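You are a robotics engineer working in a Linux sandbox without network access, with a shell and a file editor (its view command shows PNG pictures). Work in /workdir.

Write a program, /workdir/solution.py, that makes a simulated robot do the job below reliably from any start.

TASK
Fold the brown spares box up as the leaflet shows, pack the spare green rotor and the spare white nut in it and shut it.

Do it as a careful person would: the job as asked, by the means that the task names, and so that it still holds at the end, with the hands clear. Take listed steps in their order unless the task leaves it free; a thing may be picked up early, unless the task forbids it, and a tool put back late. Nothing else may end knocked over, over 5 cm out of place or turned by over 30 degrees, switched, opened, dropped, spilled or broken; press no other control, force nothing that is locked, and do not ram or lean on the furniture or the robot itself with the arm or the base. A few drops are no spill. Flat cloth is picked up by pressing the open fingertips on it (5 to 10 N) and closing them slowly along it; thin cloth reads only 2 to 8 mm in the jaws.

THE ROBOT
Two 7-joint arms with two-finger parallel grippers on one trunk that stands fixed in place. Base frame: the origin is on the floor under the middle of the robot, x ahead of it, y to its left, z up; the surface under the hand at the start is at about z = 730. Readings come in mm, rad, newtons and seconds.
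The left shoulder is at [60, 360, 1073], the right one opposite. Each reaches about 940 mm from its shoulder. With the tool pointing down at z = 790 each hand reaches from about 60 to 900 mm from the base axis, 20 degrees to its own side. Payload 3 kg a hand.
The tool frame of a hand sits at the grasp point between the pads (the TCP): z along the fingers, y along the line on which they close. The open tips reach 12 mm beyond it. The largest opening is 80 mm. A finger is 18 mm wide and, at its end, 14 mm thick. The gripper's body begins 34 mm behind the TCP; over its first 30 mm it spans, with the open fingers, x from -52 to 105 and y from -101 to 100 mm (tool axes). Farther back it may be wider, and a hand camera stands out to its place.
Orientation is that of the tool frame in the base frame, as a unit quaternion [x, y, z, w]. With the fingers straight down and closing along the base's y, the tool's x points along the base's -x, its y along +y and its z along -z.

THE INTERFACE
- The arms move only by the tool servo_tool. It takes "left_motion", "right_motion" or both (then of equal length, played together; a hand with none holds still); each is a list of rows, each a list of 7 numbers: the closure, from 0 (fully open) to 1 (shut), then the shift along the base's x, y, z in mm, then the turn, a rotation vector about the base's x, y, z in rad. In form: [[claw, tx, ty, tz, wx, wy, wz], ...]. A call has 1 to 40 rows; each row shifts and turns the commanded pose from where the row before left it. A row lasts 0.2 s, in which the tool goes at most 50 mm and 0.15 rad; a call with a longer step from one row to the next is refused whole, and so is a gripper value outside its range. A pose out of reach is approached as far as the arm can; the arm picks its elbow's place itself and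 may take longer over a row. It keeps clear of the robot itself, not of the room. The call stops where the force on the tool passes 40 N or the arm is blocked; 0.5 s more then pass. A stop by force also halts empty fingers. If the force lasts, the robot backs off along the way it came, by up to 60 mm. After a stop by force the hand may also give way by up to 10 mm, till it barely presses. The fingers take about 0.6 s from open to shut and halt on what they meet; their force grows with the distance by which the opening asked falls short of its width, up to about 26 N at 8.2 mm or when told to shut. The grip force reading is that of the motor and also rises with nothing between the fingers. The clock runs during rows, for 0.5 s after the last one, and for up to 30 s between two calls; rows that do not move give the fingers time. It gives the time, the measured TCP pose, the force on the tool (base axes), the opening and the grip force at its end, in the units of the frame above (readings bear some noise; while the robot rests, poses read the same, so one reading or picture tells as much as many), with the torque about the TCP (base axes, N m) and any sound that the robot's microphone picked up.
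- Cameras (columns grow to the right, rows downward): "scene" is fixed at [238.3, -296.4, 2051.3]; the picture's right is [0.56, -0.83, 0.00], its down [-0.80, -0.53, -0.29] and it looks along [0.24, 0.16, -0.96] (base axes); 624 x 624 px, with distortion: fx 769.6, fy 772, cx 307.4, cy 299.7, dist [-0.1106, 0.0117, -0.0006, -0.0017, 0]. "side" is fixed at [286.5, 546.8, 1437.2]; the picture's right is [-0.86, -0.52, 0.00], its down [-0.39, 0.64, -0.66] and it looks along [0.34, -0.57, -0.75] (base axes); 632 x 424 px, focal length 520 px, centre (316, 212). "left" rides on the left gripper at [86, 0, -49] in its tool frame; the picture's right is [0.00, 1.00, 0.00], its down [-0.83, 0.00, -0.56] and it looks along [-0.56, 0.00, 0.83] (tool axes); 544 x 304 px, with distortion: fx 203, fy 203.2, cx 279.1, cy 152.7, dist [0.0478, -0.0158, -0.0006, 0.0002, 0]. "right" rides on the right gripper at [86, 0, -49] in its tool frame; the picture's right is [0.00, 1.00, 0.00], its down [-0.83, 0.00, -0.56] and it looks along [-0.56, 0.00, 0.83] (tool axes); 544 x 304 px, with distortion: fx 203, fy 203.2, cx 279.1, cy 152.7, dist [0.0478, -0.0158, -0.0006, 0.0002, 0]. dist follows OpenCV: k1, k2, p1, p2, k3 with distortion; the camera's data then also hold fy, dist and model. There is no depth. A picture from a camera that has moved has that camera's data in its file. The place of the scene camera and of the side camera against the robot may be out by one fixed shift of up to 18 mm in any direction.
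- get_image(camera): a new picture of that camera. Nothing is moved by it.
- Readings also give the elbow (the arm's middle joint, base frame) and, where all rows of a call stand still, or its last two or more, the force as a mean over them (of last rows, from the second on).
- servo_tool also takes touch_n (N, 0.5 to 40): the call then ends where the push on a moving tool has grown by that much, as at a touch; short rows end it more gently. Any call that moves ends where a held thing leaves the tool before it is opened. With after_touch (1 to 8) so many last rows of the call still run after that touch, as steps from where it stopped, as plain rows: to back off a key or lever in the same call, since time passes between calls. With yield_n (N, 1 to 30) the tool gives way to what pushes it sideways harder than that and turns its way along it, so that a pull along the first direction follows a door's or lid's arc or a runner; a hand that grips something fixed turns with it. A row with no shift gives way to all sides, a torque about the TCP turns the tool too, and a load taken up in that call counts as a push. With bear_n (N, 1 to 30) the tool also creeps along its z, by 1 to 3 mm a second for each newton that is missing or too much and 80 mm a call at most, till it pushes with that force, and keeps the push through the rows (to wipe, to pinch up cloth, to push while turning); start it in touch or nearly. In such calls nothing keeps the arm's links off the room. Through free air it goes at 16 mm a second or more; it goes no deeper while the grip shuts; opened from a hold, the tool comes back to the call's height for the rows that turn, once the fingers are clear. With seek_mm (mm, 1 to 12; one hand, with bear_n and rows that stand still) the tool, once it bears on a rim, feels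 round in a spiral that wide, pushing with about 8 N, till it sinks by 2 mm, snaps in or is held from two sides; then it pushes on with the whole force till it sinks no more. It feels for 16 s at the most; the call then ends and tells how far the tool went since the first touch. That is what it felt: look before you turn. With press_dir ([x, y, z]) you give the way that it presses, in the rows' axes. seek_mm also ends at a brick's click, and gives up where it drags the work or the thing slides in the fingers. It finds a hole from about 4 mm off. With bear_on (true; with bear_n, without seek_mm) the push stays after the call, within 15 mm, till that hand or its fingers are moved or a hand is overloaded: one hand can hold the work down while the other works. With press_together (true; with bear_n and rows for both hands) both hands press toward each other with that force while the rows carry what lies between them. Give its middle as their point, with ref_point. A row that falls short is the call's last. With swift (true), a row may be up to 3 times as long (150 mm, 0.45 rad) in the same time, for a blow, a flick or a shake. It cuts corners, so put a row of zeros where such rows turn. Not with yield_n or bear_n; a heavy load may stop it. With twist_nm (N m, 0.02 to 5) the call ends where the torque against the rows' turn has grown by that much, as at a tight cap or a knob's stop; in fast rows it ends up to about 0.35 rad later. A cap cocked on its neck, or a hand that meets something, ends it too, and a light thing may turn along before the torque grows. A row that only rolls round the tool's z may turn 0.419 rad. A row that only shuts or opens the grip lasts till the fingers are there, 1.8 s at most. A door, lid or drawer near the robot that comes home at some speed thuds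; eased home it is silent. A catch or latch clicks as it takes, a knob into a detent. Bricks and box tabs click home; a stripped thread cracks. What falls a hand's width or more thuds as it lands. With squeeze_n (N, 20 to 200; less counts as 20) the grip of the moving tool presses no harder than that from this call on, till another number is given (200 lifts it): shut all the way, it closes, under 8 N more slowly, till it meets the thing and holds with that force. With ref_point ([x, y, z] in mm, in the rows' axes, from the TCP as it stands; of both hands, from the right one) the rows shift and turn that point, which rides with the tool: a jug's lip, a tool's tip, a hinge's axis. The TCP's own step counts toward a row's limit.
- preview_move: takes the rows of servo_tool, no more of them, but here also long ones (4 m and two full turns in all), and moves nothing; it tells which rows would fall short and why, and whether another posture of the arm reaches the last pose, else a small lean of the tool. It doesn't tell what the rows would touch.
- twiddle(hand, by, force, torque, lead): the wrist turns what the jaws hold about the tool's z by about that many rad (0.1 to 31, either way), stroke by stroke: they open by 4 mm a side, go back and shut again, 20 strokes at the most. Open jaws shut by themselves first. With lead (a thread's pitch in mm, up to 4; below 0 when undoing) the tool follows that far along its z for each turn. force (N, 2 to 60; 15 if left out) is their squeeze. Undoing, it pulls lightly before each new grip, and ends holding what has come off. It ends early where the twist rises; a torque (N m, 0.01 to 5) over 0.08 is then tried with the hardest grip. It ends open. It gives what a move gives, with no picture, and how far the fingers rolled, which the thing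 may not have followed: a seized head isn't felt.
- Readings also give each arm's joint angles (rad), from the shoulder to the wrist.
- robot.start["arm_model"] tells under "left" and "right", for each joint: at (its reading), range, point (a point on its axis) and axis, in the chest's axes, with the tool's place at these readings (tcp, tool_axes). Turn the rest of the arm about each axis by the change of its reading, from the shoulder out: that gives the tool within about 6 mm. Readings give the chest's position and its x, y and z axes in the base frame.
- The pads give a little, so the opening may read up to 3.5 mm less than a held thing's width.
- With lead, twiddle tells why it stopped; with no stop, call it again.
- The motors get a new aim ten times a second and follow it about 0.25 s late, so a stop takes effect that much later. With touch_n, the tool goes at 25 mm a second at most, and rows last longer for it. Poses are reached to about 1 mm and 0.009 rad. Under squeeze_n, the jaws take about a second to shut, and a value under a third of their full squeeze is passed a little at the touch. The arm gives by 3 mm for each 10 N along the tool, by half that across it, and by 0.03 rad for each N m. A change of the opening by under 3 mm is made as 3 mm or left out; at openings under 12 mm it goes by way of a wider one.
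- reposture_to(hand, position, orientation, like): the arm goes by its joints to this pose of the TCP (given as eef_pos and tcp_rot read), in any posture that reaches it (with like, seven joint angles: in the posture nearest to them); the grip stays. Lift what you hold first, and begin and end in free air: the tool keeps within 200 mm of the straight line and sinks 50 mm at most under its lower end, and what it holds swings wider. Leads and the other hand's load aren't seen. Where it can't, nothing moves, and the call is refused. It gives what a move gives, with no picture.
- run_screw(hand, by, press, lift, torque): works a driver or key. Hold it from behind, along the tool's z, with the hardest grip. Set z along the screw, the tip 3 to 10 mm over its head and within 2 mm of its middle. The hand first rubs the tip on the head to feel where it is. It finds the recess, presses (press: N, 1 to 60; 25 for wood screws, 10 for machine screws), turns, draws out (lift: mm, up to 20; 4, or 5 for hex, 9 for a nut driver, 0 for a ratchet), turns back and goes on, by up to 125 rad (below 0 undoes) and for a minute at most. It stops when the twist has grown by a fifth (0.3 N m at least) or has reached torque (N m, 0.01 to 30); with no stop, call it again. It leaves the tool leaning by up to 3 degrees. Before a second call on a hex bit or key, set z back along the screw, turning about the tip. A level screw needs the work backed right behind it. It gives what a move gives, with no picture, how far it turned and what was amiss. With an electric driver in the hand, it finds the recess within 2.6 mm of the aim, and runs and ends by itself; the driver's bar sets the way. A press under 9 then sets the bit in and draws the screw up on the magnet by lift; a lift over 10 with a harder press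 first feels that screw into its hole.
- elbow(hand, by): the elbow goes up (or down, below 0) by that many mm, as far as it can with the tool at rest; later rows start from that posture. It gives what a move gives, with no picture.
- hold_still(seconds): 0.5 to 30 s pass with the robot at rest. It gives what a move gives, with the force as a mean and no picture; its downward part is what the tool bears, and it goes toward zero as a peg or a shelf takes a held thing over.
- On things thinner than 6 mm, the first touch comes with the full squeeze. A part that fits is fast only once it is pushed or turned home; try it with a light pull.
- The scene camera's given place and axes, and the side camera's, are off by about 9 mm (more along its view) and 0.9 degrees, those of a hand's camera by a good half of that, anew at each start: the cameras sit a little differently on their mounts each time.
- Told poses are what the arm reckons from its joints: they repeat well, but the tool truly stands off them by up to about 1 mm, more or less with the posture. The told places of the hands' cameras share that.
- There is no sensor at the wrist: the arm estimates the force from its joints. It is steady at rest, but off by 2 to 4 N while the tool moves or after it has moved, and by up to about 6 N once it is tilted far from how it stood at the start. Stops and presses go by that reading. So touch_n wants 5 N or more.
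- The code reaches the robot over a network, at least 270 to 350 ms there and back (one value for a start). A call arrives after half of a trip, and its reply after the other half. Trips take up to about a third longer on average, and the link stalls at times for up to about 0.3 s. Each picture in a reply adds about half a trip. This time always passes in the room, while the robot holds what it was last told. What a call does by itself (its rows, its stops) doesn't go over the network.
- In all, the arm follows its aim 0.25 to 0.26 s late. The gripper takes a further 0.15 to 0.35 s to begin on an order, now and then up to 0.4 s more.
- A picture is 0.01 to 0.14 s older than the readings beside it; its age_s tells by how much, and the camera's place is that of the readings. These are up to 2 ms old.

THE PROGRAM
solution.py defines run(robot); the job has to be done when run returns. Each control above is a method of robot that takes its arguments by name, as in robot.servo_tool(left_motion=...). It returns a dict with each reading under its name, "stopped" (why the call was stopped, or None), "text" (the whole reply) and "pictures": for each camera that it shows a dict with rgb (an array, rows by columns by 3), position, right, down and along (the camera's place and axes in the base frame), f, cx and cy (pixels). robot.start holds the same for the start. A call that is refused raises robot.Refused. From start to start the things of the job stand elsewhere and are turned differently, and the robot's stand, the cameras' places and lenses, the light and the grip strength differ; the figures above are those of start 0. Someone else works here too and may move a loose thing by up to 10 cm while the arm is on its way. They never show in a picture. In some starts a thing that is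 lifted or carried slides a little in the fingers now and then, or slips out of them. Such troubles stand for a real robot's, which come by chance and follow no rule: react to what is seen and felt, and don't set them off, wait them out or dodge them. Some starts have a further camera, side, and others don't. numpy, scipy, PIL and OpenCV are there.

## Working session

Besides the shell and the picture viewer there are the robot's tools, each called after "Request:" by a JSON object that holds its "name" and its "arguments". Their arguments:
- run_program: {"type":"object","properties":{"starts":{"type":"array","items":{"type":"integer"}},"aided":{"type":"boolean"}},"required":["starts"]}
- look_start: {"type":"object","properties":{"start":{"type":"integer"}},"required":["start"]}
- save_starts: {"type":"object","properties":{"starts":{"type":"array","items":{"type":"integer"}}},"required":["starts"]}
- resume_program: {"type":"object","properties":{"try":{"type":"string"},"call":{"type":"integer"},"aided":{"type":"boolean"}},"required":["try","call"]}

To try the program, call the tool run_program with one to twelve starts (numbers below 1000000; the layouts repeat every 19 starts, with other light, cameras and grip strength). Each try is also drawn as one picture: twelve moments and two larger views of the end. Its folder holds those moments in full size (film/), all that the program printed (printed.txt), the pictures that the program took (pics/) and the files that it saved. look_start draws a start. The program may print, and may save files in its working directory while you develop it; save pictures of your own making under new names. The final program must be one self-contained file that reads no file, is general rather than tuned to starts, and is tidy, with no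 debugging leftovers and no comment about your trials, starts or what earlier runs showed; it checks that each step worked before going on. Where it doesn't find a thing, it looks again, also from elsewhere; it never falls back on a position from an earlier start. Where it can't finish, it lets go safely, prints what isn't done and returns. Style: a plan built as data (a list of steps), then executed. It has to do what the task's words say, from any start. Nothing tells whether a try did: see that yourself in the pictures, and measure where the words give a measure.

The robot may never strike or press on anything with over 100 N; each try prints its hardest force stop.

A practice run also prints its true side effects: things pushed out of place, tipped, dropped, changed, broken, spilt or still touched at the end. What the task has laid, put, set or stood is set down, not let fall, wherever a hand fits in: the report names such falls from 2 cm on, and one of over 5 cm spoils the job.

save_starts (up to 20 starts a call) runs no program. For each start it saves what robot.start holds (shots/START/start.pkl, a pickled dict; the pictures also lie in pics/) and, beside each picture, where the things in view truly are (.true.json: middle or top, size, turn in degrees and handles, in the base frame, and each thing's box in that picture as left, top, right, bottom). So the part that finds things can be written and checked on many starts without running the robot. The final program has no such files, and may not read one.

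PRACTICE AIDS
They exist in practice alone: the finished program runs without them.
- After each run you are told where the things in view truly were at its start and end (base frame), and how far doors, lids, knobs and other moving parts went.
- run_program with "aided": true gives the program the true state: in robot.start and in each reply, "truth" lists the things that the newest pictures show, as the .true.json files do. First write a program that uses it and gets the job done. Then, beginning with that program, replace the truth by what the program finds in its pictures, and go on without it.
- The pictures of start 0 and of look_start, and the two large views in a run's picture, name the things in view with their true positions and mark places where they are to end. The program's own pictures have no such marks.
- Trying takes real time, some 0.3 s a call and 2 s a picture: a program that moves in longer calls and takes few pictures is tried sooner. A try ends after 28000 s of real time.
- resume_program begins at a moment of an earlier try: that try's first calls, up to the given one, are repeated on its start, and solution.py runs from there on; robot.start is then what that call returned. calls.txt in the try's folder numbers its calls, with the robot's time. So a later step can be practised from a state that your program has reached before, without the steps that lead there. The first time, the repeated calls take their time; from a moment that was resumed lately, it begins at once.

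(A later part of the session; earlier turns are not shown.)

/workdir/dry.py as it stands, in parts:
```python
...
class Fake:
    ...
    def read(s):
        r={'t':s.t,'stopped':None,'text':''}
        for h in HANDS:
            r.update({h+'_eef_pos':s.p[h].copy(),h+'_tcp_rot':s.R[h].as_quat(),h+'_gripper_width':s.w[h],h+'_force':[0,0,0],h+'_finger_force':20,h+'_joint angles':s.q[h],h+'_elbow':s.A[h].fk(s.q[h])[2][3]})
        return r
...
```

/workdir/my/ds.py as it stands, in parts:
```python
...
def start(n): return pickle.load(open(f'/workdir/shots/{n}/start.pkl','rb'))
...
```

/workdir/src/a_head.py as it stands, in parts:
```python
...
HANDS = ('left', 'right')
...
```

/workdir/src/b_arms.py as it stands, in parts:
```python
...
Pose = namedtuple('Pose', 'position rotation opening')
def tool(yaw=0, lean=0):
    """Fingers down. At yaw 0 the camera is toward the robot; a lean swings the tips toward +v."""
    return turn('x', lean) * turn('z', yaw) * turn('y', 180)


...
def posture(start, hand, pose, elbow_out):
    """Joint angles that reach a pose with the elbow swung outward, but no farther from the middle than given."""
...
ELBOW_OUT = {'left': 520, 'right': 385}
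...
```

```bash
cd /workdir && cat src/d_steps.py
```

```text
# ------------------------------------------------------------------------------------- moves about the box

CRUISE = 125


class Job:
    """The arms, the eyes and what is known about the box; poses are given in the box frame."""

    def __init__(self, robot):
        self.arms = Arms(robot)
        self.eyes = Eyes()
        self.box = None
        self.home = None

    def go(self, hand, *poses, **options):
        self.go_both({hand: poses}, **options)

    def go_both(self, paths, **options):
        spin = turn('z', self.box.yaw)
        self.arms.play({hand: [Pose(self.box.to_base(p.position), spin * p.rotation, p.opening) for p in poses]
                        for hand, poses in paths.items()}, **options)

    def in_box_frame(self, pose):
        return Pose(self.box.from_base(pose.position), turn('z', -self.box.yaw) * pose.rotation, pose.opening)

    def aim(self, hand):
        return self.in_box_frame(self.arms.aim[hand])

    def felt(self, hand, at=(0, 0)):
        """Where a place on the finger tips is, by the arm's readings."""
        pose = self.in_box_frame(self.arms.pose(hand))
        return pose.position + pose.rotation.apply([*at, TIP])

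    def hover(self, hand, goal, cruise=CRUISE, tuck=0):
        """Go straight up and then across, to above the goal."""
        if self.aim(hand).position[2] < cruise - 1:
            self.go(hand, raised(self.aim(hand), cruise))
        above = raised(goal, cruise)
        self.arms.fly(hand, Pose(self.box.to_base(above.position), turn('z', self.box.yaw) * above.rotation, 0), tuck)

    def reach(self, hand, goal, cruise=CRUISE, tuck=0):
        self.hover(hand, goal, cruise, tuck)
        self.go(hand, raised(goal, cruise), raised(goal, goal.position[2] + 15), goal)

    def pin(self, hand, point, rotation, opening=80.0, at=(0, 0), force=22.0, tuck=0):
        """Press the finger tips on the card and leave them there."""
        def pose(rise):
            return tip(np.add(point, (0, 0, rise)), rotation, opening, at)
        self.reach(hand, pose(8), tuck=tuck)
        idle = self.arms.force(hand)[2]
        inward = self.box.from_base([60, 360 * OUTWARD[hand], TABLE_Z + point[2]]) - point
        give = np.array([0, 0, -1]) + 0.3 * inward / np.linalg.norm(inward)
        depth, missing = 0.0, force
        while missing > 4 and depth < 16:
            depth += min(missing / 2.6, 10)
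            self.go(hand, pose(0)._replace(position=pose(0).position + depth * give), step=5)
            missing = force - (self.arms.force(hand)[2] - idle)
        if missing > force / 2 or abs(self.felt(hand, at)[2] - point[2]) > 6:
            raise Trouble('the card is not where the hand was to hold it')

    def lift_off(self, cruise):
        """Lift both hands and part them or, if one arm is in the other's way, take each by itself up and outward."""
        def above(hand, out):
            pose = raised(self.aim(hand), cruise)
            return pose._replace(position=pose.position + (0, out * OUTWARD[hand], 0))
        for hand in HANDS:
            if self.arms.holds(hand):
                with suppress(Trouble):
                    self.go(hand, self.aim(hand)._replace(opening=self.arms.opening(hand) + 14))
        try:
            self.go_both({'left': [above('left', 0), above('left', 80)], 'right': pause(above('right', 0), 2)})
        except Trouble:
            for hand in 2 * HANDS:
                with suppress(Trouble):
                    self.go(hand, above(hand, 25))

    def stand_back(self, cruise=CRUISE):
        """Lift both hands off and take them to where their cameras see the whole box."""
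        self.lift_off(cruise)
        views = {hand: tip((max(0, 510 - self.box.x), v, 180), own(hand), 80) for hand, v in (('left', 300), ('right', -140))}
        for hand in sorted(HANDS, key=lambda h: -OUTWARD[h] * (views[h].position - self.aim(h).position)[1]):
            self.hover(hand, views[hand], cruise)
        self.go_both({hand: pause(views[hand], 2) for hand in HANDS})

    def find(self, spare):
        return self.eyes.find(self, spare)

    def look(self, expected=None):
        self.box = self.eyes.track([self.arms.picture(hand) for hand in HANDS], self.box, expected or {})


def raised(pose, z):
    return pose._replace(position=np.array([*pose.position[:2], max(pose.position[2], z)]))


def pause(pose, rows=4):
    return [pose] * rows


class Edge:
    """The free edge of a panel, worked by a shut hand; places are (distance out from the crease, height)."""

    def __init__(self, job, hand, crease, outward, length, rotation):
        self.job, self.hand, self.length, self.rotation = job, hand, length, rotation
        self.crease, self.outward = np.array(crease, float), np.array(outward, float)
        self.floor = 0.0

    def pose(self, out, z):
        return tip((*(self.crease + out * self.outward), z), self.rotation, at=nose(self.rotation, -self.outward))

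    def felt(self):
        place = self.job.felt(self.hand, nose(self.rotation, -self.outward))
        return (place[:2] - self.crease) @ self.outward, place[2]

    def go(self, *places, **options):
        self.job.go(self.hand, *[self.pose(*place) for place in places], **options)

    def engage(self):
        """Feel the card's height, skim the table up to the edge and press on it."""
        length = self.length
        self.job.reach(self.hand, self.pose(length - 22, 9))
        self.go((length - 22, 0.5), step=3)
        skim = self.felt()[1] - CARD + 0.7
        self.floor = skim + 1.2
        self.go((length - 22, 9), (length + 6, 9), (length + 6, self.floor), step=10)
        for _ in range(3):
            error = self.felt()[1] - skim
            if abs(error) < 0.25:
                break
            self.floor -= error
            self.go((length + 6, self.floor))
        self.go((length - 1, self.floor), (length - 7, self.floor + 0.5), step=3)
        return self.felt()[0] - length

    def pry(self, top=62):
        """Lift the flat panel by the friction on its edge, so that it stays a little raised."""
        self.crease = self.crease + self.outward * self.engage()
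        length = self.length
        self.go(*[((length - 5.5) * cos(a), self.floor + (length - 1.8) * sin(a)) for a in np.linspace(0, top, 9)], step=10)
        self.go((length + 10, length * sin(top)), step=20)

    def sweep(self, start, stop, dig):
        """Push the raised panel over from one angle to another, and let it come back."""
        length, reach = self.length, self.length - 7

        def place(a):
            if a <= 85:
                return length * cos(a) + 1.5 * sin(a) - 3, 1.5 + length * sin(a) - 7
            return reach * cos(a) - sin(a), 1.5 + reach * sin(a) - 1.5 * cos(a) - dig * max(0, -cos(a))
        self.go((length + 10, length + 10), (length + 8, place(start)[1]), step=20)
        self.go(*[place(a) for a in np.linspace(start, stop, int((stop - start) / 10) + 2)], step=10)
        self.go(*[place(a) for a in np.arange(stop, 88, -15)], (15, length - 3), (15, length + 30), step=14)

    def fold(self, start, stop, dig, rotation=None):
        if start < 22:
            self.pry()
            start = 16
        else:
            self.job.reach(self.hand, self.pose(self.length + 10, self.length + 10))
        self.rotation = rotation or self.rotation
        self.sweep(start, stop, dig)


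# ---------------------------------------------------------------------------------------------- the steps

def square_up(job):
    """Slide the blank, under both hands, to where it lies square and has room all round."""
    spots = {'left': np.array([0, 230, CARD]), 'right': np.array([0, -40, CARD])}
    goals = {hand: job.box.from_base(job.home.to_base(spots[hand])) for hand in HANDS}

    def poses(places, rise):
        return {hand: [tip(places[hand] + (0, 0, rise), turn('z', -job.box.yaw) * own(hand))] for hand in HANDS}
    for hand, (above,) in poses(spots, 8).items():
        job.hover(hand, above)
    job.go_both(poses(spots, 8))
    job.go_both(poses(spots, -7), step=5)
    job.go_both(poses(goals, -7), step=10)
    job.go_both(poses(goals, 20), step=10)
    job.box = Box(job.home.x, job.home.y, 0, job.box.angles)


def fold_side(job, s):
    """The holder's palm must stay clear of the side that is swept over and of the one that already stands."""
    if s == FAR:
        job.pin('left', (-55, 28, CARD), own('left', 16), at=(TIP_HALF_WIDTH, 0))
    else:
        job.pin('right', (76, -30, CARD), tool(180))
    worker = 'right' if s == FAR else 'left'
    edge = Edge(job, worker, (96.5 * s, -45 * s), (s, 0), 48.5, own(worker, 12))
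    edge.fold(job.box.angles[f'{END[s]} side'], 152, dig=2)


EAR_SWING = [(142, 128), (115, 130), (95, 130), (78, 124), (64, 113), (55, 99), (52, 81)]


def swing_ear(job, hand, s, front, way, height):
    """Push an ear round with the shut fingers along a level way, and come back."""
    def pose(u, v, z=height):
        return tip((s * u, -v if front else v, z), own(hand))
    job.reach(hand, pose(*way[0]))
    job.go(hand, *[pose(*place) for place in way[1:]], step=12)
    job.go(hand, *[pose(*place) for place in way[-2:4:-1]], pose(58, 125), pose(60, 132, 90), step=15)


def turn_front_ears(job):
    job.pin('left', (-17, 120, CARD), tool(), force=17)
    for s in (NEAR, FAR):
        if job.box.angles[f'{END[s]} front ear'] < 40:
            swing_ear(job, 'right', s, True, EAR_SWING, 36)


def turn_back_ears(job):
    job.pin('right', (0, -86, 51), own('right', 10), force=15)
    for s in (NEAR, FAR):
        if job.box.angles[f'{END[s]} back ear'] < 75:
            swing_ear(job, 'left', s, False, EAR_SWING[:-1] + [(52, 73), (58, 55), (68, 50), (77, 50)], 34)


def roll_front_wall(job):
    """Stand the front wall up, roll it over the ears and pinch the inner wall home."""
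    hand, u, rotation, gap = 'right', 50, tool(180), 44
    ahead = nose(rotation, (0, 1))[1] / FINGER

    def outer(v, z, opening=gap):
        return tip((u, v, z), rotation, opening, nose(rotation, (0, 1), opening))

    def inner(v, z, opening=gap):
        return tip((u, v, z), rotation, opening, (0, ahead * opening / 2))

    def behind(wall, top, fold):
        place = front_chain(wall, top, fold, 49.5) - (0, 5) if wall + top + fold < 90 else front_chain(wall, top, fold, 44.5)
        return outer(*(place + 2 * np.array([cos(wall), -sin(wall)])))

    job.pin('left', (-17, 120, CARD), tool(), force=25)
    edge = Edge(job, hand, (0, -89), (0, -1), 105, rotation)
    found = edge.engage() + 105
    edge.go(*[(found + out, edge.floor + z) for out, z in ((-5.5, 0), (-5.5, 6), (-5.5, 13), (-6.5, 26), (-12, 42), (-19, 54))],
            step=10)
    edge.go((111, 54), (111, 8), step=15)
    job.go(hand, *pause(outer(-200, 3)), outer(-189, 2), outer(-188, 10), outer(-186, 20), step=6)
    job.go(hand, *[behind(*folds) for folds in ((15, 12, 10), (21, 19, 14), (28, 32, 14))], step=10)
    job.go(hand, *[behind(*folds) for folds in ((35, 44, 14), (48, 46, 14), (60, 46, 14))], step=10)
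    job.go(hand, *[behind(*folds) for folds in ((72, 46, 14), (80, 46, 14))], step=10)
    job.go(hand, *[behind(80, top, 14) for top in (58, 70, 84)], step=6)
    job.go(hand, inner(-55, 44), step=4)
    job.go(hand, inner(-55, 50.5), step=4)
    for _ in range(3):
        job.go(hand, inner(-47, 50.5), inner(-59, 50.5), step=4)
    job.go(hand, inner(-47, 50.5), step=4)
    job.go(hand, inner(-45, 50.5, 48), inner(-43, 50.5, 52), inner(-41, 50.5, 56), inner(-38, 50.5, 60), step=3)
    job.go(hand, inner(-40, 50, 60), inner(-41, 43, 60), inner(-43, 36, 57), step=4)
    job.go(hand, inner(-46, 29, 50), inner(-50, 22, 42), step=4)
    job.go(hand, inner(-53, 15, 39), inner(-56, 10, 36), inner(-61, 5.5, 30), inner(-68, 6, 22), inner(-75, 7.5, 13), step=3)
    job.go(hand, *pause(tip((u, -85.5, 8), rotation), 5))
    job.go(hand, *pause(tip((u, -85, 8), rotation, 24), 5), tip((u, -85, 70), rotation, 24))
    job.go(hand, *pause(tip((u, -84, 70), rotation)), tip((u, -84, 57), rotation))
    job.go(hand, tip((u, -84, 40), rotation), step=2)


def fold_wing(job, s):
    job.pin('right', (-15 * s, 170, CARD), own('right', 18), 70, at=(TIP_HALF_WIDTH, 0))
    edge = Edge(job, 'left', (92 * s, 268), (s, 0), 41, own('left', 12))
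    edge.fold(job.box.angles[f'{END[s]} wing'], 172, dig=4)


def fold_flap(job):
    job.pin('right', (0, 170, CARD), own('right', 18), 70, at=(TIP_HALF_WIDTH, 0))
    edge = Edge(job, 'left', (0, 305.6), (0, 1), 40.4, tool())
    edge.fold(job.box.angles['flap'], 140, dig=2, rotation=own('left', 12))


def raise_back_wall(job):
    """Lead the lid up by its flap, held taut so that the back wall's crease takes the fold."""
    def pose(wall, lid, lean, opening=0.0, back=0.0):
        return tip((0, *lid_chain(wall, lid, 168.6)), tool(0, lean), opening, depth=26 + back)
    job.pin('right', (-96.5, -45, 49.5), own('right', 25), 0, at=(TIP_HALF_WIDTH, FINGER / 2), force=20)
    start = (job.box.angles['back wall'], job.box.angles['lid'], 0)
    job.reach('left', pose(*start, 56), 170)
    job.go('left', *pause(pose(*start)), squeeze_n=20)
    way = [start, (10, 18, 10), (30, 20, 25), (50, 20, 35), (72, 20, 42)]
    job.go('left', *[pose(*p) for p in between(way, 4)], step=12, squeeze_n=20)
    job.go('left', *[pose(*p) for p in between([way[-1], (28, 15, 25)], 7)], step=15)
    job.go('left', *pause(pose(28, 15, 25, 56)), pose(28, 15, 25, 56, 60), step=15)


Spare = namedtuple('Spare', 'name width height grip place')
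ROTOR = Spare('rotor', 32, 24, 11, (-24, 0))
NUT = Spare('nut', 28, 18, 11, (46, 55))


def pack(job, spare):
    """Feel for the spare's top, take it by its sides and set it down in the box."""
    hand, rotation, wide = 'right', turn('z', -job.box.yaw) * tool(-90), spare.width + 22

    def pose(place, z, opening=0.0):
        return tip((*place[:2], z), rotation, opening)
    found = job.box.from_base(job.find(spare))
    job.reach(hand, pose(found, spare.height + 18))
    if not job.arms.touch(hand, 22):
        raise Trouble(f'the {spare.name} is not where it was seen')
    top = job.felt(hand)[2]
    job.go(hand, pose(found, top + 8), pose(found, top + 8, wide), pose(found, top - spare.grip, wide), step=8)
    job.go(hand, *pause(pose(found, top - spare.grip), 3), squeeze_n=20)
    if abs(job.arms.opening(hand) - spare.width) > 10:
        raise Trouble(f'the fingers missed the {spare.name}')
    down = CARD + spare.height - spare.grip
    job.go(hand, pose(found, down + 62), pose(spare.place, down + 62), pose(spare.place, down + 12), step=20, squeeze_n=20)
    job.arms.touch(hand, 18)
    loose = job.aim(hand)._replace(opening=spare.width + 10)
    job.go(hand, loose, raised(loose, 80), step=15)


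def shut_lid(job):
    """Push the lid over from behind with one hand while the other holds the box and then tucks the flap in."""
    slant = own('right', 25)

    def pusher(wall, lid, along, off=CARD / 2):
        rotation = own('left', np.interp(wall + lid, (115, 150), (40, 18)))
        corner = TIP_HALF_WIDTH * abs(rotation.apply([1, 0, 0]) @ (0, sin(wall + lid), -cos(wall + lid)))
        return tip((30, *lid_chain(wall, lid, along, off + corner)), rotation)

    def tucker(v, z):
        return tip((-15, v, z), slant, 60, at=(-TIP_HALF_WIDTH, 0))

    job.pin('right', (-15, -86, 51), slant, 60, at=(TIP_HALF_WIDTH, 0), force=20, tuck=30)
    wall, lid = job.box.angles['back wall'], job.box.angles['lid']
    job.go('left', tip((0, 340, 200), own('left', 20)), pusher(wall, lid, 195, 30), pusher(wall, lid, 150, 22))
    way = [(wall, lid, 150), (35, 20, 145), (50, 25, 138), (65, 30, 130), (80, 33, 125), (88, 35, 125)]
    job.go('left', *[pusher(*p) for p in between(way, 3)], step=14)
    job.go('right', tucker(-78, 68), tucker(-130, 76), step=10)
    job.go('left', *[pusher(90, a, 115) for a in (41, 45, 51, 55, 61, 65, 68, 72)], step=10)
    job.go('right', tucker(-74, 74), step=8)
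    job.go_both({'left': [pusher(90, 76, 115), pusher(90, 80, 115)], 'right': [tucker(-74, 65), tucker(-77, 62)]}, step=5)
    job.go('right', tucker(-108, 70), tucker(-115, 90), step=10)
    job.go('left', *[pusher(90, a, 115) for a in (84, 87, 90, 92)], step=5)
    job.go('left', raised(job.aim('left'), 90), step=5)
```

```bash
cd /workdir && cat src/dev.py src/x_aided.py src/t.py && cat dry.py && cat build.py
```

```text
# ---- development harness (never part of the final program)
import sys, pickle, traceback
sys.path.insert(0,'/workdir')
import kin, card
SH={'near side':'LS','far side':'RS','near front ear':'LF','far front ear':'RF','near back ear':'LB','far back ear':'RB','front wall':'FW','wall top':'WT','inner wall':'IW','back wall':'BW','lid':'LID','near wing':'LW','far wing':'RW','flap':'FL'}
TN={n:'brown spares box '+n.replace('near','left').replace('far','right').replace(' wing',' lid wing').replace('flap','lid flap') for n in SH}
def I(v): return ','.join(str(int(round(x))) for x in v)
def log(*a):
    with open('log.txt','a') as f: print(*a,file=f)
class Dev:
    truth={}; F={}; told={}; job=None; n=0; pics=[]
    arms={h:kin.Arm(pickle.load(open('/workdir/shots/0/start.pkl','rb')),h) for h in HANDS}
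def note(r):
    for t in r.get('truth') or []: Dev.truth[t['name']]=t
def true_box():
    b=Dev.truth.get('brown spares box')
    if not b: return None
    yaw=[b['yaw']]
    for n,o in (('near side',90),('far side',-90),('front wall',180),('back wall',0)):
        if TN[n] in Dev.truth:
            a=Dev.truth[TN[n]]['axis']; y=(np.degrees(np.arctan2(a[1],a[0]))-o+180)%360-180
            if abs(y-b['yaw'])<0.9: yaw.append(y)
    return Box(*b['centre'][:2],float(np.mean(yaw)),{n:Dev.truth[TN[n]]['now'] for n in SH if TN[n] in Dev.truth})
class Spy:
    def __init__(s,robot):
        s.r=robot; s.start={**{k:v for k,v in pickle.load(open('/workdir/shots/0/start.pkl','rb')).items() if k in('arm_model','chest position')},**robot.start}; s.Refused=getattr(robot,'Refused',Exception); note(robot.start)
    def get_image(s,camera):
        r=s.r.get_image(camera=camera); note(r); return r
    def elbow(s,**k):
        r=s.r.elbow(**k); note(r); log('  elbow',k,I(r[k['hand']+'_elbow'])); return r
    def hold_still(s,**k):
        r=s.r.hold_still(**k); note(r); return r
    def reposture_to(s,**k):
        r=s.r.reposture_to(**k); note(r); log('  reposture'); return r
    def servo_tool(s,**k):
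        r=s.r.servo_tool(**k); note(r); job=Dev.job
        box=job.box or Box(0,0,0); o=''
        where=[f for f in traceback.extract_stack()[:-1] if f.name not in('go','go_both','play','recover','<listcomp>')][-1]
        for h in HANDS:
            if h+'_motion' not in k:
                F=turn('z',-box.yaw).apply(r[h+'_force'])
                if np.linalg.norm(F-Dev.F.get(h,0))>4: o+=f' ({h[0]} F {I(F)})'; Dev.F[h]=F
                continue
            Dev.F[h]=turn('z',-box.yaw).apply(r[h+'_force'])
            aim=job.arms.aim[h].position+np.sum(np.array(k[h+'_motion'])[:,1:4],0); p=np.array(r[h+'_eef_pos']); Z=turn('z',-box.yaw); w=r[h+'_gripper_width']
            o+=f" {h[0].upper()} {I(box.from_base(p))} e {I(Z.apply(p-aim))} F {I(Z.apply(r[h+'_force']))}"+(f" w{w:.1f}" if 0.3<w<79 else '')
        extra=[l.replace(' (the readings are from after the stop); the commanded pose is now the measured one','').replace('out of reach, approached as far as the arm can','OOR')[:110] for l in r['text'].split('\n') if not l.startswith(('t:','left_','right_','chest ','left joints allow','stops so far','hardest press','right joints allow'))]
        t=true_box(); a=''
        if t:
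            for n,v in t.angles.items():
                if abs(v-Dev.told.get(n,0))>=1.5: Dev.told[n]=v; a+=f' {SH[n]}={v:.0f}'
            d=box.from_base(t.origin)[:2]; b=Dev.truth['brown spares box']; st=f" box={I(d)} y{t.yaw-box.yaw:.0f}"+(f" t{b['tilt']}" if b['tilt'] else '')
            if job.box and (np.abs(d).max()>1.6 or abs(t.yaw-box.yaw)>0.9 or b['tilt']): a+=st
            for h in HANDS:
                c=card.clearance({SH[n]:v for n,v in t.angles.items()},t.from_base(r[h+'_eef_pos']),(turn('z',-t.yaw)*Rotation.from_quat(r[h+'_tcp_rot'])).as_matrix(),r[h+'_gripper_width'],0)
                a+=''.join(f" {h[0].upper()}:{n}{v:.0f}" for n,v in c.items() if not n.startswith(('tip','fing')))
        g,n=kin.arm_gap(Dev.arms,{h:r[h+'_joint angles'] for h in HANDS})
        if g<28: a+=f' GAP {n}{g:.0f}'
        for h in HANDS:
            if r[h+'_elbow'][1]<-425: a+=f" ELBOW{r[h+'_elbow'][1]:.0f}"
        log(f"[{r['t']:.0f}] {where.name}",o,*extra,'|'+a)
        with open('data.pkl','ab') as f: pickle.dump(({k:v for k,v in r.items() if k not in('pictures','text')},{h+'':job.arms.aim[h].position for h in HANDS},where.name),f)
        return r
def keep(pics,tag,box=None):
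    Dev.n+=1; t=true_box()
    pickle.dump(dict(pics=pics,tag=tag,truth=dict(Dev.truth),true=t and (t.x,t.y,t.yaw,t.angles),guess=box and (box.x,box.y,box.yaw,box.angles)),open(f'look{Dev.n:02d}.pkl','wb'))
class Eyes:
    def track(s,pics,box,expected):
        keep(pics,Dev.tag,box); return true_box()
    def find(s,job,spare):
        name={'rotor':'spare green rotor','nut':'spare white nut'}[spare.name]; P=[]
        c=np.array(Dev.truth[name]['centre'])
        for p in ([510,-230,990.],[c[0],c[1],870.])[spare.name=='nut':]:
            job.arms.fly('right',Pose(np.array(p),tool(-90),80)); P.append(job.arms.picture('right'))
        keep(P,spare.name,job.box); return np.array(Dev.truth[name]['centre'])
SURVEY=[{'left':((420,230,980),0),'right':((420,-130,980),0)},{'left':((520,320,970),-90),'right':((520,-200,970),90)}]
def survey(job):
    pics=[]
    for view in SURVEY:
        for h,(p,yaw) in view.items(): job.arms.fly(h,Pose(np.array(p,float),tool(yaw),80))
        pics+=[job.arms.picture(h) for h in HANDS]
    keep(pics,'survey'); job.box=true_box()
HOMES={(541,-29):(490,20),(505,-36):(490,20),(641,-45):(580,0)}
STEPS=[('square',square_up,()),('square',square_up,()),('far side',fold_side,(FAR,)),('near side',fold_side,(NEAR,)),('front ears',turn_front_ears,()),('front wall',roll_front_wall,()),
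 ('back ears',turn_back_ears,()),('far wing',fold_wing,(FAR,)),('near wing',fold_wing,(NEAR,)),('flap',fold_flap,()),('rotor',pack,(ROTOR,)),('nut',pack,(NUT,)),('back wall',raise_back_wall,()),('shut',shut_lid,())]
def play_steps(job,steps,tries=2):
    for name,act,args in steps:
        for k in range(tries):
            log('==',name); Dev.tag=name; bad=False
            try: act(job,*args)
            except Trouble as t: log('TROUBLE',str(t)[:80]); bad=True
            job.stand_back(); job.look()
            log('  ->',' '.join(f'{SH[n]}={v:.0f}' for n,v in job.box.angles.items() if abs(v)>2),f'at {job.box.x:.0f},{job.box.y:.0f} y{job.box.yaw:.1f} clicks {job.arms.clicks}')
            if not bad: break
        else: return
def resumed(robot):
    job=Job(Spy(robot)); Dev.job=job; Dev.tag='resume'
    for c in ('scene','left','right'): job.arms.picture(c)
    job.box=true_box(); job.home=Box(job.box.x,job.box.y,0); return job
def run(robot):
    job=Job(Spy(robot)); Dev.job=job; survey(job); Dev.tag='flat'
    job.stand_back(); job.look(); job.find(ROTOR); job.find(NUT)
"""kinematic dry run of the steps: arm gap, hand gap, elbows, reach, hand-card clearance"""
import numpy; numpy.set_printoptions(precision=0,suppress=True,linewidth=200)
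import sys,pickle,numpy as np,traceback
sys.path.insert(0,'/workdir')
import kin,card
src=''.join(open(f'/workdir/src/{p}.py').read() for p in ('a_head','b_arms','d_steps','dev','x_aided'))
exec(compile(src,'sol','exec'))
import os
SPLAY=float(os.environ.get('SP',SPLAY))
st=pickle.load(open('/workdir/shots/0/start.pkl','rb'))
def swivel(A,q,p,R,d):
    pc,Rc,P,Ax=A.fk(q); J=A.jac(pc,P,Ax); J[3:]*=300; n=np.linalg.svd(J)[2][-1]
    if (A.fk(q+1e-3*n)[2][3]-P[3])[1]*d<0: n=-n
    return A.ik(p,R,q+0.06*n,n=2)[0]
import os
EL={'left':float(os.environ.get('EL',520)),'right':float(os.environ.get('ER',-400))}
class Fake:
    def posture(s):
        for h in HANDS:
            for i in range(80):
                e=EL[h]-s.A[h].fk(s.q[h])[2][3][1]
                if abs(e)<8: break
                s.q[h]=swivel(s.A[h],s.q[h],s.p[h],s.R[h].as_matrix(),np.sign(e))
    def __init__(s):
        s.start=st; s.A=Dev.arms; s.q={h:np.array(st[h+'_joint angles']) for h in HANDS}
        s.p={h:np.array(st[h+'_eef_pos'],float) for h in HANDS}; s.R={h:Rotation.from_quat(st[h+'_tcp_rot']) for h in HANDS}; s.w={h:80. for h in HANDS}; s.t=0; s.reset()
    def reset(s): s.worst={'gap':(999,''),'hand':(999,''),'reach':(0,''),'elbowR':(0,''),'elbowL':(0,''),'lim':(9,''),'sink':(0,'')}
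    def read(s):
        r={'t':s.t,'stopped':None,'text':''}
        for h in HANDS:
            r.update({h+'_eef_pos':s.p[h].copy(),h+'_tcp_rot':s.R[h].as_quat(),h+'_gripper_width':s.w[h],h+'_force':[0,0,0],h+'_finger_force':20,h+'_joint angles':s.q[h],h+'_elbow':s.A[h].fk(s.q[h])[2][3]})
        return r
    Refused=KeyError
    def upd(s,key,v,low,note):
        if (v<s.worst[key][0]) if low else (v>s.worst[key][0]): s.worst[key]=(v,note)
    def reposture_to(s,hand,position,orientation,like):
        where='fly'+hand[0]+'<'+[f for f in traceback.extract_stack()[:-1] if f.name not in('fly','hover','reach','<listcomp>')][-1].name
        h=hand; q0=s.q[h]; p0=s.p[h]; p1=np.array(position); q1=np.array(like); s.t+=2.5
        s.upd('reach',np.linalg.norm(s.A[h].fk(q1)[0]-p1),False,where)
        for k in np.linspace(0,1,9):
            s.q[h]=q0+(q1-q0)*k; p,R,P,_=s.A[h].fk(s.q[h]); s.p[h]=p; s.R[h]=Rotation.from_matrix(R)
            g,nm=kin.arm_gap(s.A,s.q); s.upd('gap',g,True,where+':'+nm); s.upd('elbow'+h[0].upper(),abs(P[3][1]),False,where)
            s.upd('sink',min(p0[2],p1[2])-p[2],False,where)
            if np.linalg.norm(s.p['left']-s.p['right'])<260: s.upd('hand',kin.hand_gap(*[(s.p[h],s.R[h].as_matrix(),s.w[h]) for h in HANDS]),True,where)
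        if '-f' in sys.argv: print('   ',where.ljust(16),p1,np.degrees(q1),P[3])
        s.p[h]=p1; s.R[h]=Rotation.from_quat(orientation)
        return s.read()
    def elbow(s,**k): return s.read()
    def servo_tool(s,**k):
        f=[f for f in traceback.extract_stack()[:-1] if f.name not in('go','go_both','play','<listcomp>')][-1]; where=f.name
        hs=[h for h in HANDS if h+'_motion' in k]; n=len(k[hs[0]+'_motion']); s.t+=0.2*n+0.9
        def upd(key,v,low,note=''):
            if (v<s.worst[key][0]) if low else (v>s.worst[key][0]): s.worst[key]=(v,where+note)
        for i in range(n):
            for h in hs:
                row=k[h+'_motion'][i]; s.p[h]=s.p[h]+row[1:4]; s.R[h]=Rotation.from_rotvec(row[4:])*s.R[h]; s.w[h]=80*(1-row[0])
                s.q[h],e=s.A[h].ik(s.p[h],s.R[h].as_matrix(),s.q[h],n=8); upd('reach',e,False,h[0])
                room=np.minimum(s.q[h]-s.A[h].lim[:,0],s.A[h].lim[:,1]-s.q[h]); upd('lim',room.min()*57,True,f'{h[0]}{room.argmin()+1}')
                upd('elbow'+h[0].upper(),abs(s.A[h].fk(s.q[h])[2][3][1]),False)
            if i%2==0 or i==n-1:
                g,nm=kin.arm_gap(s.A,s.q)
                for h in hs:
                    for j in range(12):
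                        if g>8: break
                        q2={**s.q,h:swivel(s.A[h],s.q[h],s.p[h],s.R[h].as_matrix(),OUTWARD[h])}; g2,n2=kin.arm_gap(s.A,q2)
                        if g2<=g: break
                        s.q,g,nm=q2,g2,n2
                upd('gap',g,True,':'+nm)
                if np.linalg.norm(s.p['left']-s.p['right'])<260: upd('hand',kin.hand_gap(*[(s.p[h],s.R[h].as_matrix(),s.w[h]) for h in HANDS]),True)
        return s.read()
def pin(self,hand,point,rotation,opening=80.,at=(0,0),force=25,**k):
    self.reach(hand,tip(point,rotation,opening,at),**k)
Job.pin=pin
AFTER={'far side':{'far side':80},'near side':{'near side':80},'back wall':{'back wall':21,'lid':14}}
def dry(x,y,only=None):
    rob=Fake(); job=Job(rob); Dev.job=job; job.box=Box(x,y,0); job.home=Box(x,y,0); print('--- box',x,y)
    for view in SURVEY: [job.arms.fly(h,Pose(np.array(p,float),tool(yaw),80)) for h,(p,yaw) in view.items()]
    for name,act,args in [('survey',lambda j:0,())]+STEPS[1:]:
        if only and name not in only and name!='survey': continue
        t=rob.t
        act(job,*args); job.stand_back(); job.box.angles.update(AFTER.get(name,{}))
        w=rob.worst; o=''
        for k,lim,low in (('gap',float(os.environ.get('G',45)),1),('hand',12,1),('reach',2,0),('elbowR',410,0),('elbowL',640,0),('lim',5,1),('sink',20,0)):
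            if (w[k][0]<lim if low else w[k][0]>lim): o+=f' {k} {w[k][0]:.0f} ({w[k][1]})'
        if o or '-v' in sys.argv: print(f'{name:11s} {rob.t-t:3.0f}s',o)
        if '-q' in sys.argv: print('     ',*[str(np.degrees(rob.q[h]).round())+str(rob.A[h].fk(rob.q[h])[2][3].round()) for h in HANDS])
        rob.reset()
    print('total',int(rob.t))
if __name__=='__main__':
    only=[a for a in sys.argv[1:] if not a[0].isdigit() and a[0]!='-']
    for a in [a for a in sys.argv[1:] if a[0].isdigit()] or ['420,100','490,20','580,-20']: dry(*map(float,a.split(',')),only)
import sys
parts=sys.argv[1:]
open('/workdir/solution.py','w').write(''.join(open(f'/workdir/src/{p}.py').read() for p in parts))
```

```bash
cd /workdir && cat lib.py | head -80; cat my/L my/D my/C my/ds.py; ls runs | tail -12; ls shots/0 shots/0/pics; python3 - <<'E'
import pickle
s=pickle.load(open('shots/0/start.pkl','rb'))
print(s.keys())
for k,p in s['pictures'].items(): print(k,{a:(b if a!='rgb' else b.shape) for a,b in p.items()})
E
```

```text
import numpy as np, pickle, cv2, json
from scipy.spatial.transform import Rotation as Ro, Slerp
from PIL import Image
from kin import hand_gap,hand_pts,Arm,arm_gap
import card
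np.set_printoptions(precision=1,suppress=True,linewidth=200)
rad=np.radians
def sind(a): return np.sin(np.radians(a))
def cosd(a): return np.cos(np.radians(a))
def unit(v):
    v=np.array(v,float); return v/np.linalg.norm(v)
def frame(z,y=None,x=None):
    z=unit(z)
    if y is not None:
        y=np.array(y,float); y=unit(y-z*(y@z)); return Ro.from_matrix(np.c_[np.cross(y,z),y,z])
    x=np.array(x,float); x=unit(x-z*(x@z)); return Ro.from_matrix(np.c_[x,np.cross(z,x),z])
def project(pic,P):
    P=np.atleast_2d(P)-pic['position']
    z=P@pic['along']; x=P@pic['right']/z; y=P@pic['down']/z
    d=pic.get('dist')
    if d is not None:
        k1,k2,p1,p2,k3=d; r2=x*x+y*y; k=1+k1*r2+k2*r2*r2+k3*r2**3
        x,y=x*k+2*p1*x*y+p2*(r2+2*x*x), y*k+p1*(r2+2*y*y)+2*p2*x*y
    return np.c_[pic['cx']+pic['f']*x,pic['cy']+pic.get('fy',pic['f'])*y]
HANDS=('left','right')
SHORT={'left side':'LS','right side':'RS','left front ear':'LF','right front ear':'RF','left back ear':'LB','right back ear':'RB','front wall':'FW','wall top':'WT','inner wall':'IW','back wall':'BW','lid':'LID','left lid wing':'LW','right lid wing':'RW','lid flap':'FL'}
def I(v): return ','.join(str(int(round(x))) for x in v)
class Stop(Exception): pass
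def log(*a):
    with open('log.txt','a') as f: print(*a,file=f)
class Rig:
    def __init__(s,robot):
        s.robot=robot; s.r=robot.start; s.truth={}; s.n=0; s.fresh={}; s.strict=True; s.both=False; s.told={}; s.w=110
        s.cmd={h:s.meas(h) for h in HANDS}
        s.g={h:float(np.clip(round(1-s.r[h+'_gripper_width']/80,2),0,1)) for h in HANDS}
        s.arms={h:Arm(pickle.load(open('/workdir/shots/0/start.pkl','rb')),h) for h in HANDS}
        s.take(s.r); s.c=np.zeros(3); s.Rb=Ro.identity()
    def take(s,r):
        s.fresh={}
        for t in r.get('truth') or []:
            n=t['name'].replace('brown spares box ',''); n=SHORT.get(n,n); s.truth[n]=t; s.fresh[n]=t
    def boxtruth(s,z0=730.):
        b=s.truth['brown spares box']; s.c=np.array([*b['centre'][:2],z0]); yaw=[b['yaw']]
        for n,o in (('LS',90),('RS',-90),('FW',180),('BW',0)):
            if n in s.fresh:
                a=s.fresh[n]['axis']; yaw.append((np.degrees(np.arctan2(a[1],a[0]))-o+180)%360-180)
        s.Rb=Ro.from_euler('z',np.mean(yaw),degrees=True)
    def meas(s,h): return np.array(s.r[h+'_eef_pos'],float), Ro.from_quat(s.r[h+'_tcp_rot'])
    def W(s,p,R=None):
        q=s.c+s.Rb.apply(np.array(p,float))
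        return q if R is None else (q,s.Rb*R)
    def B(s,p): return s.Rb.inv().apply(np.array(p,float)-s.c)
    def pic(s,cam,name=None):
        r=s.robot.get_image(camera=cam); s.take(r)
        p=r['pictures'][cam]
        if name: pickle.dump(p,open(name+'.pkl','wb')); Image.fromarray(p['rgb']).save(name+'.png')
        return p
    def news(s,n):
        a=s.fresh[n]['now']
        if abs(a-s.told.get(n,0))>=1: s.told[n]=a; return True
    def angles(s):
        b=s.fresh.get('brown spares box')
        return ' '.join(f"{n}={s.fresh[n]['now']:.0f}" for n in SHORT.values() if n in s.fresh and s.news(n))+(f" box={I(s.B(b['centre']))} y{b['yaw']:.0f}"+(f" t{b['tilt']}" if b['tilt'] else '') if b else '')
    def ang(s): return {n:s.truth[n]['now'] for n in SHORT.values() if n in s.truth}
    def near(s):
        b=s.truth.get('brown spares box'); o=''
        g,n=arm_gap(s.arms,{h:s.r[h+'_joint angles'] for h in HANDS})
        if g<25: o=f' {n}{g:.0f}'
        for h in HANDS:
            if abs(s.r[h+'_elbow'][1])>420: o+=f" elbow{s.r[h+'_elbow'][1]:.0f}"
        if not b: return o
        c=np.array([*b['centre'][:2],730.]); Rb=Ro.from_euler('z',b['yaw'],degrees=True).inv()
        for h in HANDS:
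            p,R=s.meas(h); d=card.clearance(s.ang(),Rb.apply(p-c),(Rb*R).as_matrix(),s.r[h+'_gripper_width'],2)
            o+=''.join(f" {h[0].upper()}:{k}{v:.0f}" for k,v in d.items() if not k.startswith('tip'))
        return o
    def state(s,hs=HANDS):
        o=''
        for h in hs:
            m=s.meas(h); o+=f" {h[0].upper()} {I(s.B(m[0]))} e {I(s.Rb.inv().apply(m[0]-s.cmd[h][0]))} F {I(s.Rb.inv().apply(s.r[h+'_force']))}"+(f" w{s.r[h+'_gripper_width']:.1f} f{s.r[h+'_finger_force']:.0f}" if 0.3<s.r[h+'_gripper_width']<79 else '')
#!/bin/bash
d=$(ls -d /workdir/runs/* | tail -${N:-1} | head -1); echo $d; grep -v "reposture\|lift_off.*|$\|stand_back.*|$\|\] reach.*|$\|\] hover.*|$" $d/log.txt | cut -c1-${C:-200} | tail -${1:-200}
#!/usr/bin/env python3
# my/D t0 t1 [try]: both hands' readings
import sys,glob,pickle,numpy as np
sys.path.insert(0,'/workdir'); import kin
d=sorted(glob.glob('/workdir/runs/'+(sys.argv[3] if len(sys.argv)>3 else '')+'*'))[-1]
f=open(d+'/data.pkl','rb'); I=lambda v:','.join(f'{x:.0f}' for x in v)
st=pickle.load(open('/workdir/shots/0/start.pkl','rb')); A={h:kin.Arm(st,h) for h in ('left','right')}
while True:
    try: r,aim,w=pickle.load(f)
    except EOFError: break
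    if float(sys.argv[1])<=r['t']<=float(sys.argv[2]):
        g=kin.arm_gap(A,{h:r[h+'_joint angles'] for h in A})
        print(f"{r['t']:.1f}",w,*[f"| {np.round(r[h+'_eef_pos'],1).tolist()} F {I(r[h+'_force'])} q {I(np.degrees(r[h+'_joint angles']))}" for h in A],f'{g[0]:.0f}',g[1],r['stopped'] or '')
#!/bin/bash
# call number of the last call that ended at or before time $1 in try $2
d=$(ls -d /workdir/runs/${2:-*}* | tail -1); awk -v t=$1 '$2<=t+0.6{l=$0} END{print l}' $d/calls.txt
import sys; sys.path.insert(0,'/workdir')
import json,glob,pickle,numpy as np,cv2
from lib import project
def start(n): return pickle.load(open(f'/workdir/shots/{n}/start.pkl','rb'))
def truth(n):
    T={}
    for f in glob.glob(f'/workdir/shots/{n}/pics/*.true.json'):
        for t in json.load(open(f))['things']: T[t['name']]=t
    return T
def ortho(pic,x0=150,x1=1100,y0=-750,y1=750,s=2.,z=730):
    xs=np.arange(x1,x0,-s); ys=np.arange(y1,y0,-s); X,Y=np.meshgrid(xs,ys,indexing='ij')
    P=np.c_[X.ravel(),Y.ravel(),np.full(X.size,z)]
    q=project(pic,P).reshape(*X.shape,2).astype('f4')
    d=(P-pic['position']); c=(d@pic['along'])/np.linalg.norm(d,axis=1); q[(c<0.5).reshape(X.shape)]=-10
    return cv2.remap(pic['rgb'],q[...,0],q[...,1],cv2.INTER_LINEAR),X,Y
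066_start0
067_start0
068_start0
069_start0
070_start0
071_start0
072_start0
073_start0
074_start3
075_start0
076_start0
077_start0
shots/0:
pics
start.pkl

shots/0/pics:
000_left.json
000_left.png
000_left.true.json
000_right.json
000_right.png
000_right.true.json
000_scene.json
000_scene.png
000_scene.true.json
000_side.json
000_side.png
000_side.true.json
dict_keys(['stopped', 'text', 't', 'left_eef_pos', 'left_tcp_rot', 'left_force', 'left_ft_torque', 'left_gripper_width', 'left_finger_force', 'left_joint angles', 'left_elbow', 'right_eef_pos', 'right_tcp_rot', 'right_force', 'right_ft_torque', 'right_gripper_width', 'right_finger_force', 'right_joint angles', 'right_elbow', 'chest position', 'chest axes', 'pictures', 'arm_model'])
scene {'position': array([ 238.3, -296.4, 2051.3]), 'right': array([ 0.5576, -0.8301,  0.    ]), 'down': array([-0.7956, -0.5344, -0.2852]), 'along': array([ 0.2368,  0.159 , -0.9585]), 'f': 769.6, 'cx': 307.4, 'cy': 299.7, 'fy': 772.0, 'dist': array([-0.1106,  0.0117, -0.0006, -0.0017,  0.    ]), 'model': 'radial', 'age_s': 0.025, 'rgb': (624, 624, 3)}
right {'position': array([ 358.6, -470.3, 1099.9]), 'right': array([-2.1e-03,  1.0e+00,  9.0e-04]), 'down': array([0.8272, 0.0012, 0.5619]), 'along': array([ 0.5619,  0.0019, -0.8272]), 'f': 203.0, 'cx': 279.1, 'cy': 152.7, 'fy': 203.2, 'dist': array([ 0.0478, -0.0158, -0.0006,  0.0002,  0.    ]), 'model': 'radial', 'age_s': 0.048, 'rgb': (304, 544, 3)}
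left {'position': array([ 530.6,  -11.1, 1030.3]), 'right': array([2.0e-04, 1.0e+00, 1.6e-03]), 'down': array([ 0.8273, -0.001 ,  0.5617]), 'along': array([ 0.5617,  0.0012, -0.8273]), 'f': 203.0, 'cx': 279.1, 'cy': 152.7, 'fy': 203.2, 'dist': array([ 0.0478, -0.0158, -0.0006,  0.0002,  0.    ]), 'model': 'radial', 'age_s': 0.039, 'rgb': (304, 544, 3)}
side {'position': array([ 286.5,  546.8, 1437.2]), 'right': array([-0.856, -0.517,  0.   ]), 'down': array([-0.3869,  0.6405, -0.6633]), 'along': array([ 0.343 , -0.5678, -0.7483]), 'f': 520.2, 'cx': 316.0, 'cy': 212.0, 'age_s': 0.044, 'rgb': (424, 632, 3)}
```

View /workdir/start0/pics/000_scene.png

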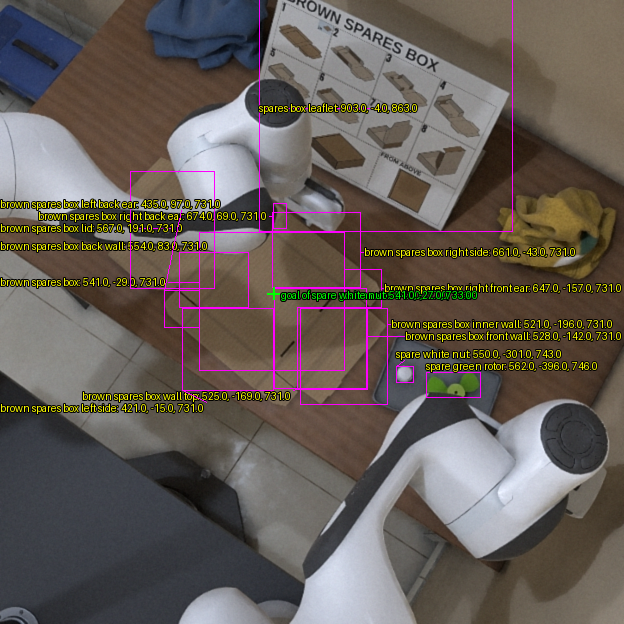

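```bash
cd /workdir && cat > my/post.py <<'E'
import sys; sys.path.insert(0,'/workdir')
import numpy as np,pickle,kin
exec(''.join(open(f'/workdir/src/{p}.py').read() for p in ('a_head','b_arms')))
np.set_printoptions(precision=0,suppress=True,linewidth=200)
st=pickle.load(open('/workdir/shots/0/start.pkl','rb')); A={h:kin.Arm(st,h) for h in HANDS}
def show(h,p,yaw):
    q=posture(st,h,Pose(np.array(p,float),tool(yaw),0),ELBOW_OUT[h]); f=A[h].fk(q)
    print(h,p,yaw,np.degrees(q),'err',round(np.linalg.norm(f[0]-p),1),'elbow',f[2][3]); return q
if __name__=='__main__':
  for p,yaw in [((470,-130,950),0),((500,-100,950),0),((500,-130,970),0),((520,-230,960),90),((520,-150,950),90),((560,-150,960),90),((510,-230,990),-90),((510,-200,960),-90),((390,-300,870),-90),((390,-460,870),-90),((540,-130,950),180)]: show('right',p,yaw)
  for p,yaw in [((470,230,950),0),((500,230,970),0),((520,300,960),-90),((540,210,950),180)]: show('left',p,yaw)
E
python3 my/post.py; python3 - <<'E'
import pickle,numpy as np
np.set_printoptions(precision=0,suppress=True,linewidth=200)
for n in range(19):
    s=pickle.load(open(f'/workdir/shots/{n}/start.pkl','rb'))
    print(n,*[ (np.array(s[h+'_eef_pos']),np.degrees(s[h+'_joint angles'])) for h in ('left','right')])
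E
```

```text
right (470, -130, 950) 0 [ 75.  -4. -46. 142.  -4.  41.  32.] err 0.1 elbow [ 126. -340. 1392.]
right (500, -100, 950) 0 [-46.  18.  78. 133. -24.  46.  48.] err 0.6 elbow [ 196. -386. 1369.]
right (500, -130, 970) 0 [ 29.  -1.  -2. 136.  -0.  45.  28.] err 0.0 elbow [ 130. -324. 1390.]
right (520, -230, 960) 90 [ 64.  -4. -48. 140.  -4.  43. -71.] err 0.0 elbow [ 130. -356. 1392.]
right (520, -150, 950) 90 [-53.  14.  78. 134. -20.  45. -51.] err 0.6 elbow [ 181. -386. 1375.]
right (560, -150, 960) 90 [-41.  17.  65. 126. -21.  48. -52.] err 0.5 elbow [ 205. -386. 1365.]
right (510, -230, 990) -90 [ -78.   19.  101.  141.  -43.   46. -206.] err 51.8 elbow [ 157. -427. 1378.]
right (510, -200, 960) -90 [ -63.   19.   88.  140.  -43.   44. -206.] err 41.7 elbow [ 181. -419. 1370.]
right (390, -300, 870) -90 [ -95.    7.   96.  167.  -63.   12. -206.] err 38.6 elbow [ 139. -400. 1387.]
right (390, -460, 870) -90 [  12.   16.  -34.  136. -161.  -30. -127.] err 7.0 elbow [ 218. -374. 1358.]
right (540, -130, 950) 180 [ -41.   18.   68.  129.  -23.   47. -138.] err 0.5 elbow [ 206. -386. 1364.]
left (470, 230, 950) 0 [-89.  32. 105. 146. -41.  51.  47.] err 0.1 elbow [ 143.  506. 1353.]
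left (500, 230, 970) 0 [-85.  31. 102. 140. -39.  54.  45.] err 0.1 elbow [ 154.  500. 1353.]
left (520, 300, 960) -90 [-90.  31.  98. 140. -39.  52. -54.] err 0.1 elbow [ 141.  511. 1351.]
left (540, 210, 950) 180 [ -67.   30.   86.  133.  -39.   52. -135.] err 0.0 elbow [ 200.  478. 1344.]
0 (array([617., -11., 982.]), array([28., 26.,  6., 96., -3., 58., 36.])) (array([ 445., -470., 1051.]), array([-16., -25.,   0., 147.,   0.,  58., -16.]))
1 (array([ 664.,   33., 1029.]), array([25., 27.,  4., 88., -2., 66., 30.])) (array([ 454., -405.,  969.]), array([-10., -17.,   3., 154.,   1.,  43.,  -8.]))
2 (array([ 479.,   73., 1004.]), array([ 30.,  -2.,   4., 131.,   0.,  50.,  34.])) (array([ 458., -270.,  980.]), array([  6., -17.,   7., 151.,   3.,  45.,  11.]))
3 (array([ 686.,  129., 1016.]), array([17., 23.,  4., 94., -2., 62., 21.])) (array([ 468., -296., 1049.]), array([  5., -22.,   4., 145.,   2.,  57.,   8.]))
4 (array([ 633.,  146., 1003.]), array([ 16.,  15.,   5., 110.,  -2.,  56.,  22.])) (array([ 427., -309., 1045.]), array([  3., -30.,   5., 152.,   3.,  58.,   5.]))
5 (array([ 543.,   40., 1050.]), array([ 26.,   6.,   8., 114.,  -1.,  60.,  34.])) (array([ 518., -423., 1004.]), array([ -8., -10.,   0., 140.,   0.,  49.,  -8.]))
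6 (array([ 618.,  225., 1015.]), array([  8.,   8.,   5., 117.,  -1.,  55.,  14.])) (array([ 585., -284.,  990.]), array([  6.,   3.,   3., 128.,  -0.,  49.,   8.]))
7 (array([ 483.,   49., 1007.]), array([ 29.,   0.,   7., 128.,  -0.,  52.,  36.])) (array([ 555., -378., 1053.]), array([ -3.,  -8.,   1., 130.,   0.,  57.,  -2.]))
8 (array([ 577.,  142., 1028.]), array([ 18.,   5.,   5., 119.,  -1.,  56.,  23.])) (array([ 525., -308., 1021.]), array([  2., -10.,   5., 138.,   1.,  52.,   6.]))
9 (array([645.,  26., 979.]), array([29., 27.,  1., 95., -1., 58., 30.])) (array([ 445., -337., 1040.]), array([  1., -26.,   2., 150.,   1.,  56.,   3.]))
10 (array([484., -36., 978.]), array([ 39.,  12.,   5., 118.,  -1.,  50.,  44.])) (array([ 333., -450., 1007.]), array([  8., -50., -28., 167., -24.,  62.,   1.]))
11 (array([ 573.,   96., 1063.]), array([ 24.,   5.,   3., 113.,  -0.,  62.,  27.])) (array([ 495., -259., 1028.]), array([  6., -14.,   7., 141.,   2.,  53.,  11.]))
12 (array([ 539.,   14., 1034.]), array([ 30.,   9.,   6., 112.,  -1.,  58.,  37.])) (array([ 422., -405., 1018.]), array([ -7., -29.,   0., 156.,   0.,  53.,  -7.]))
13 (array([ 632.,   20., 1020.]), array([27., 23.,  5., 95., -2., 62., 32.])) (array([ 448., -500.,  988.]), array([-20., -17.,   0., 150.,   0.,  47., -20.]))
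14 (array([ 479.,   74., 1011.]), array([ 30.,  -3.,   5., 131.,   0.,  51.,  34.])) (array([ 472., -389., 1023.]), array([ -5., -20.,   1., 147.,   0.,  52.,  -4.]))
15 (array([650., 120., 966.]), array([ 18.,  21.,   5., 105.,  -2.,  53.,  23.])) (array([ 395., -396., 1048.]), array([ -7., -37.,   1., 157.,   1.,  60.,  -7.]))
16 (array([482.,  49., 989.]), array([ 31.,   2.,   6., 129.,  -0.,  49.,  37.])) (array([ 508., -392., 1058.]), array([ -4., -16.,   0., 138.,   0.,  58.,  -4.]))
17 (array([481.,  66., 974.]), array([ 30.,   2.,   4., 132.,  -0.,  46.,  35.])) (array([ 455., -369., 1002.]), array([ -3., -21.,   2., 152.,   1.,  49.,  -2.]))
18 (array([483.,  48., 994.]), array([ 30.,   2.,   7., 129.,  -0.,  50.,  37.])) (array([ 413., -435., 1071.]), array([-11., -34.,  -1., 151.,  -0.,  63., -12.]))
```

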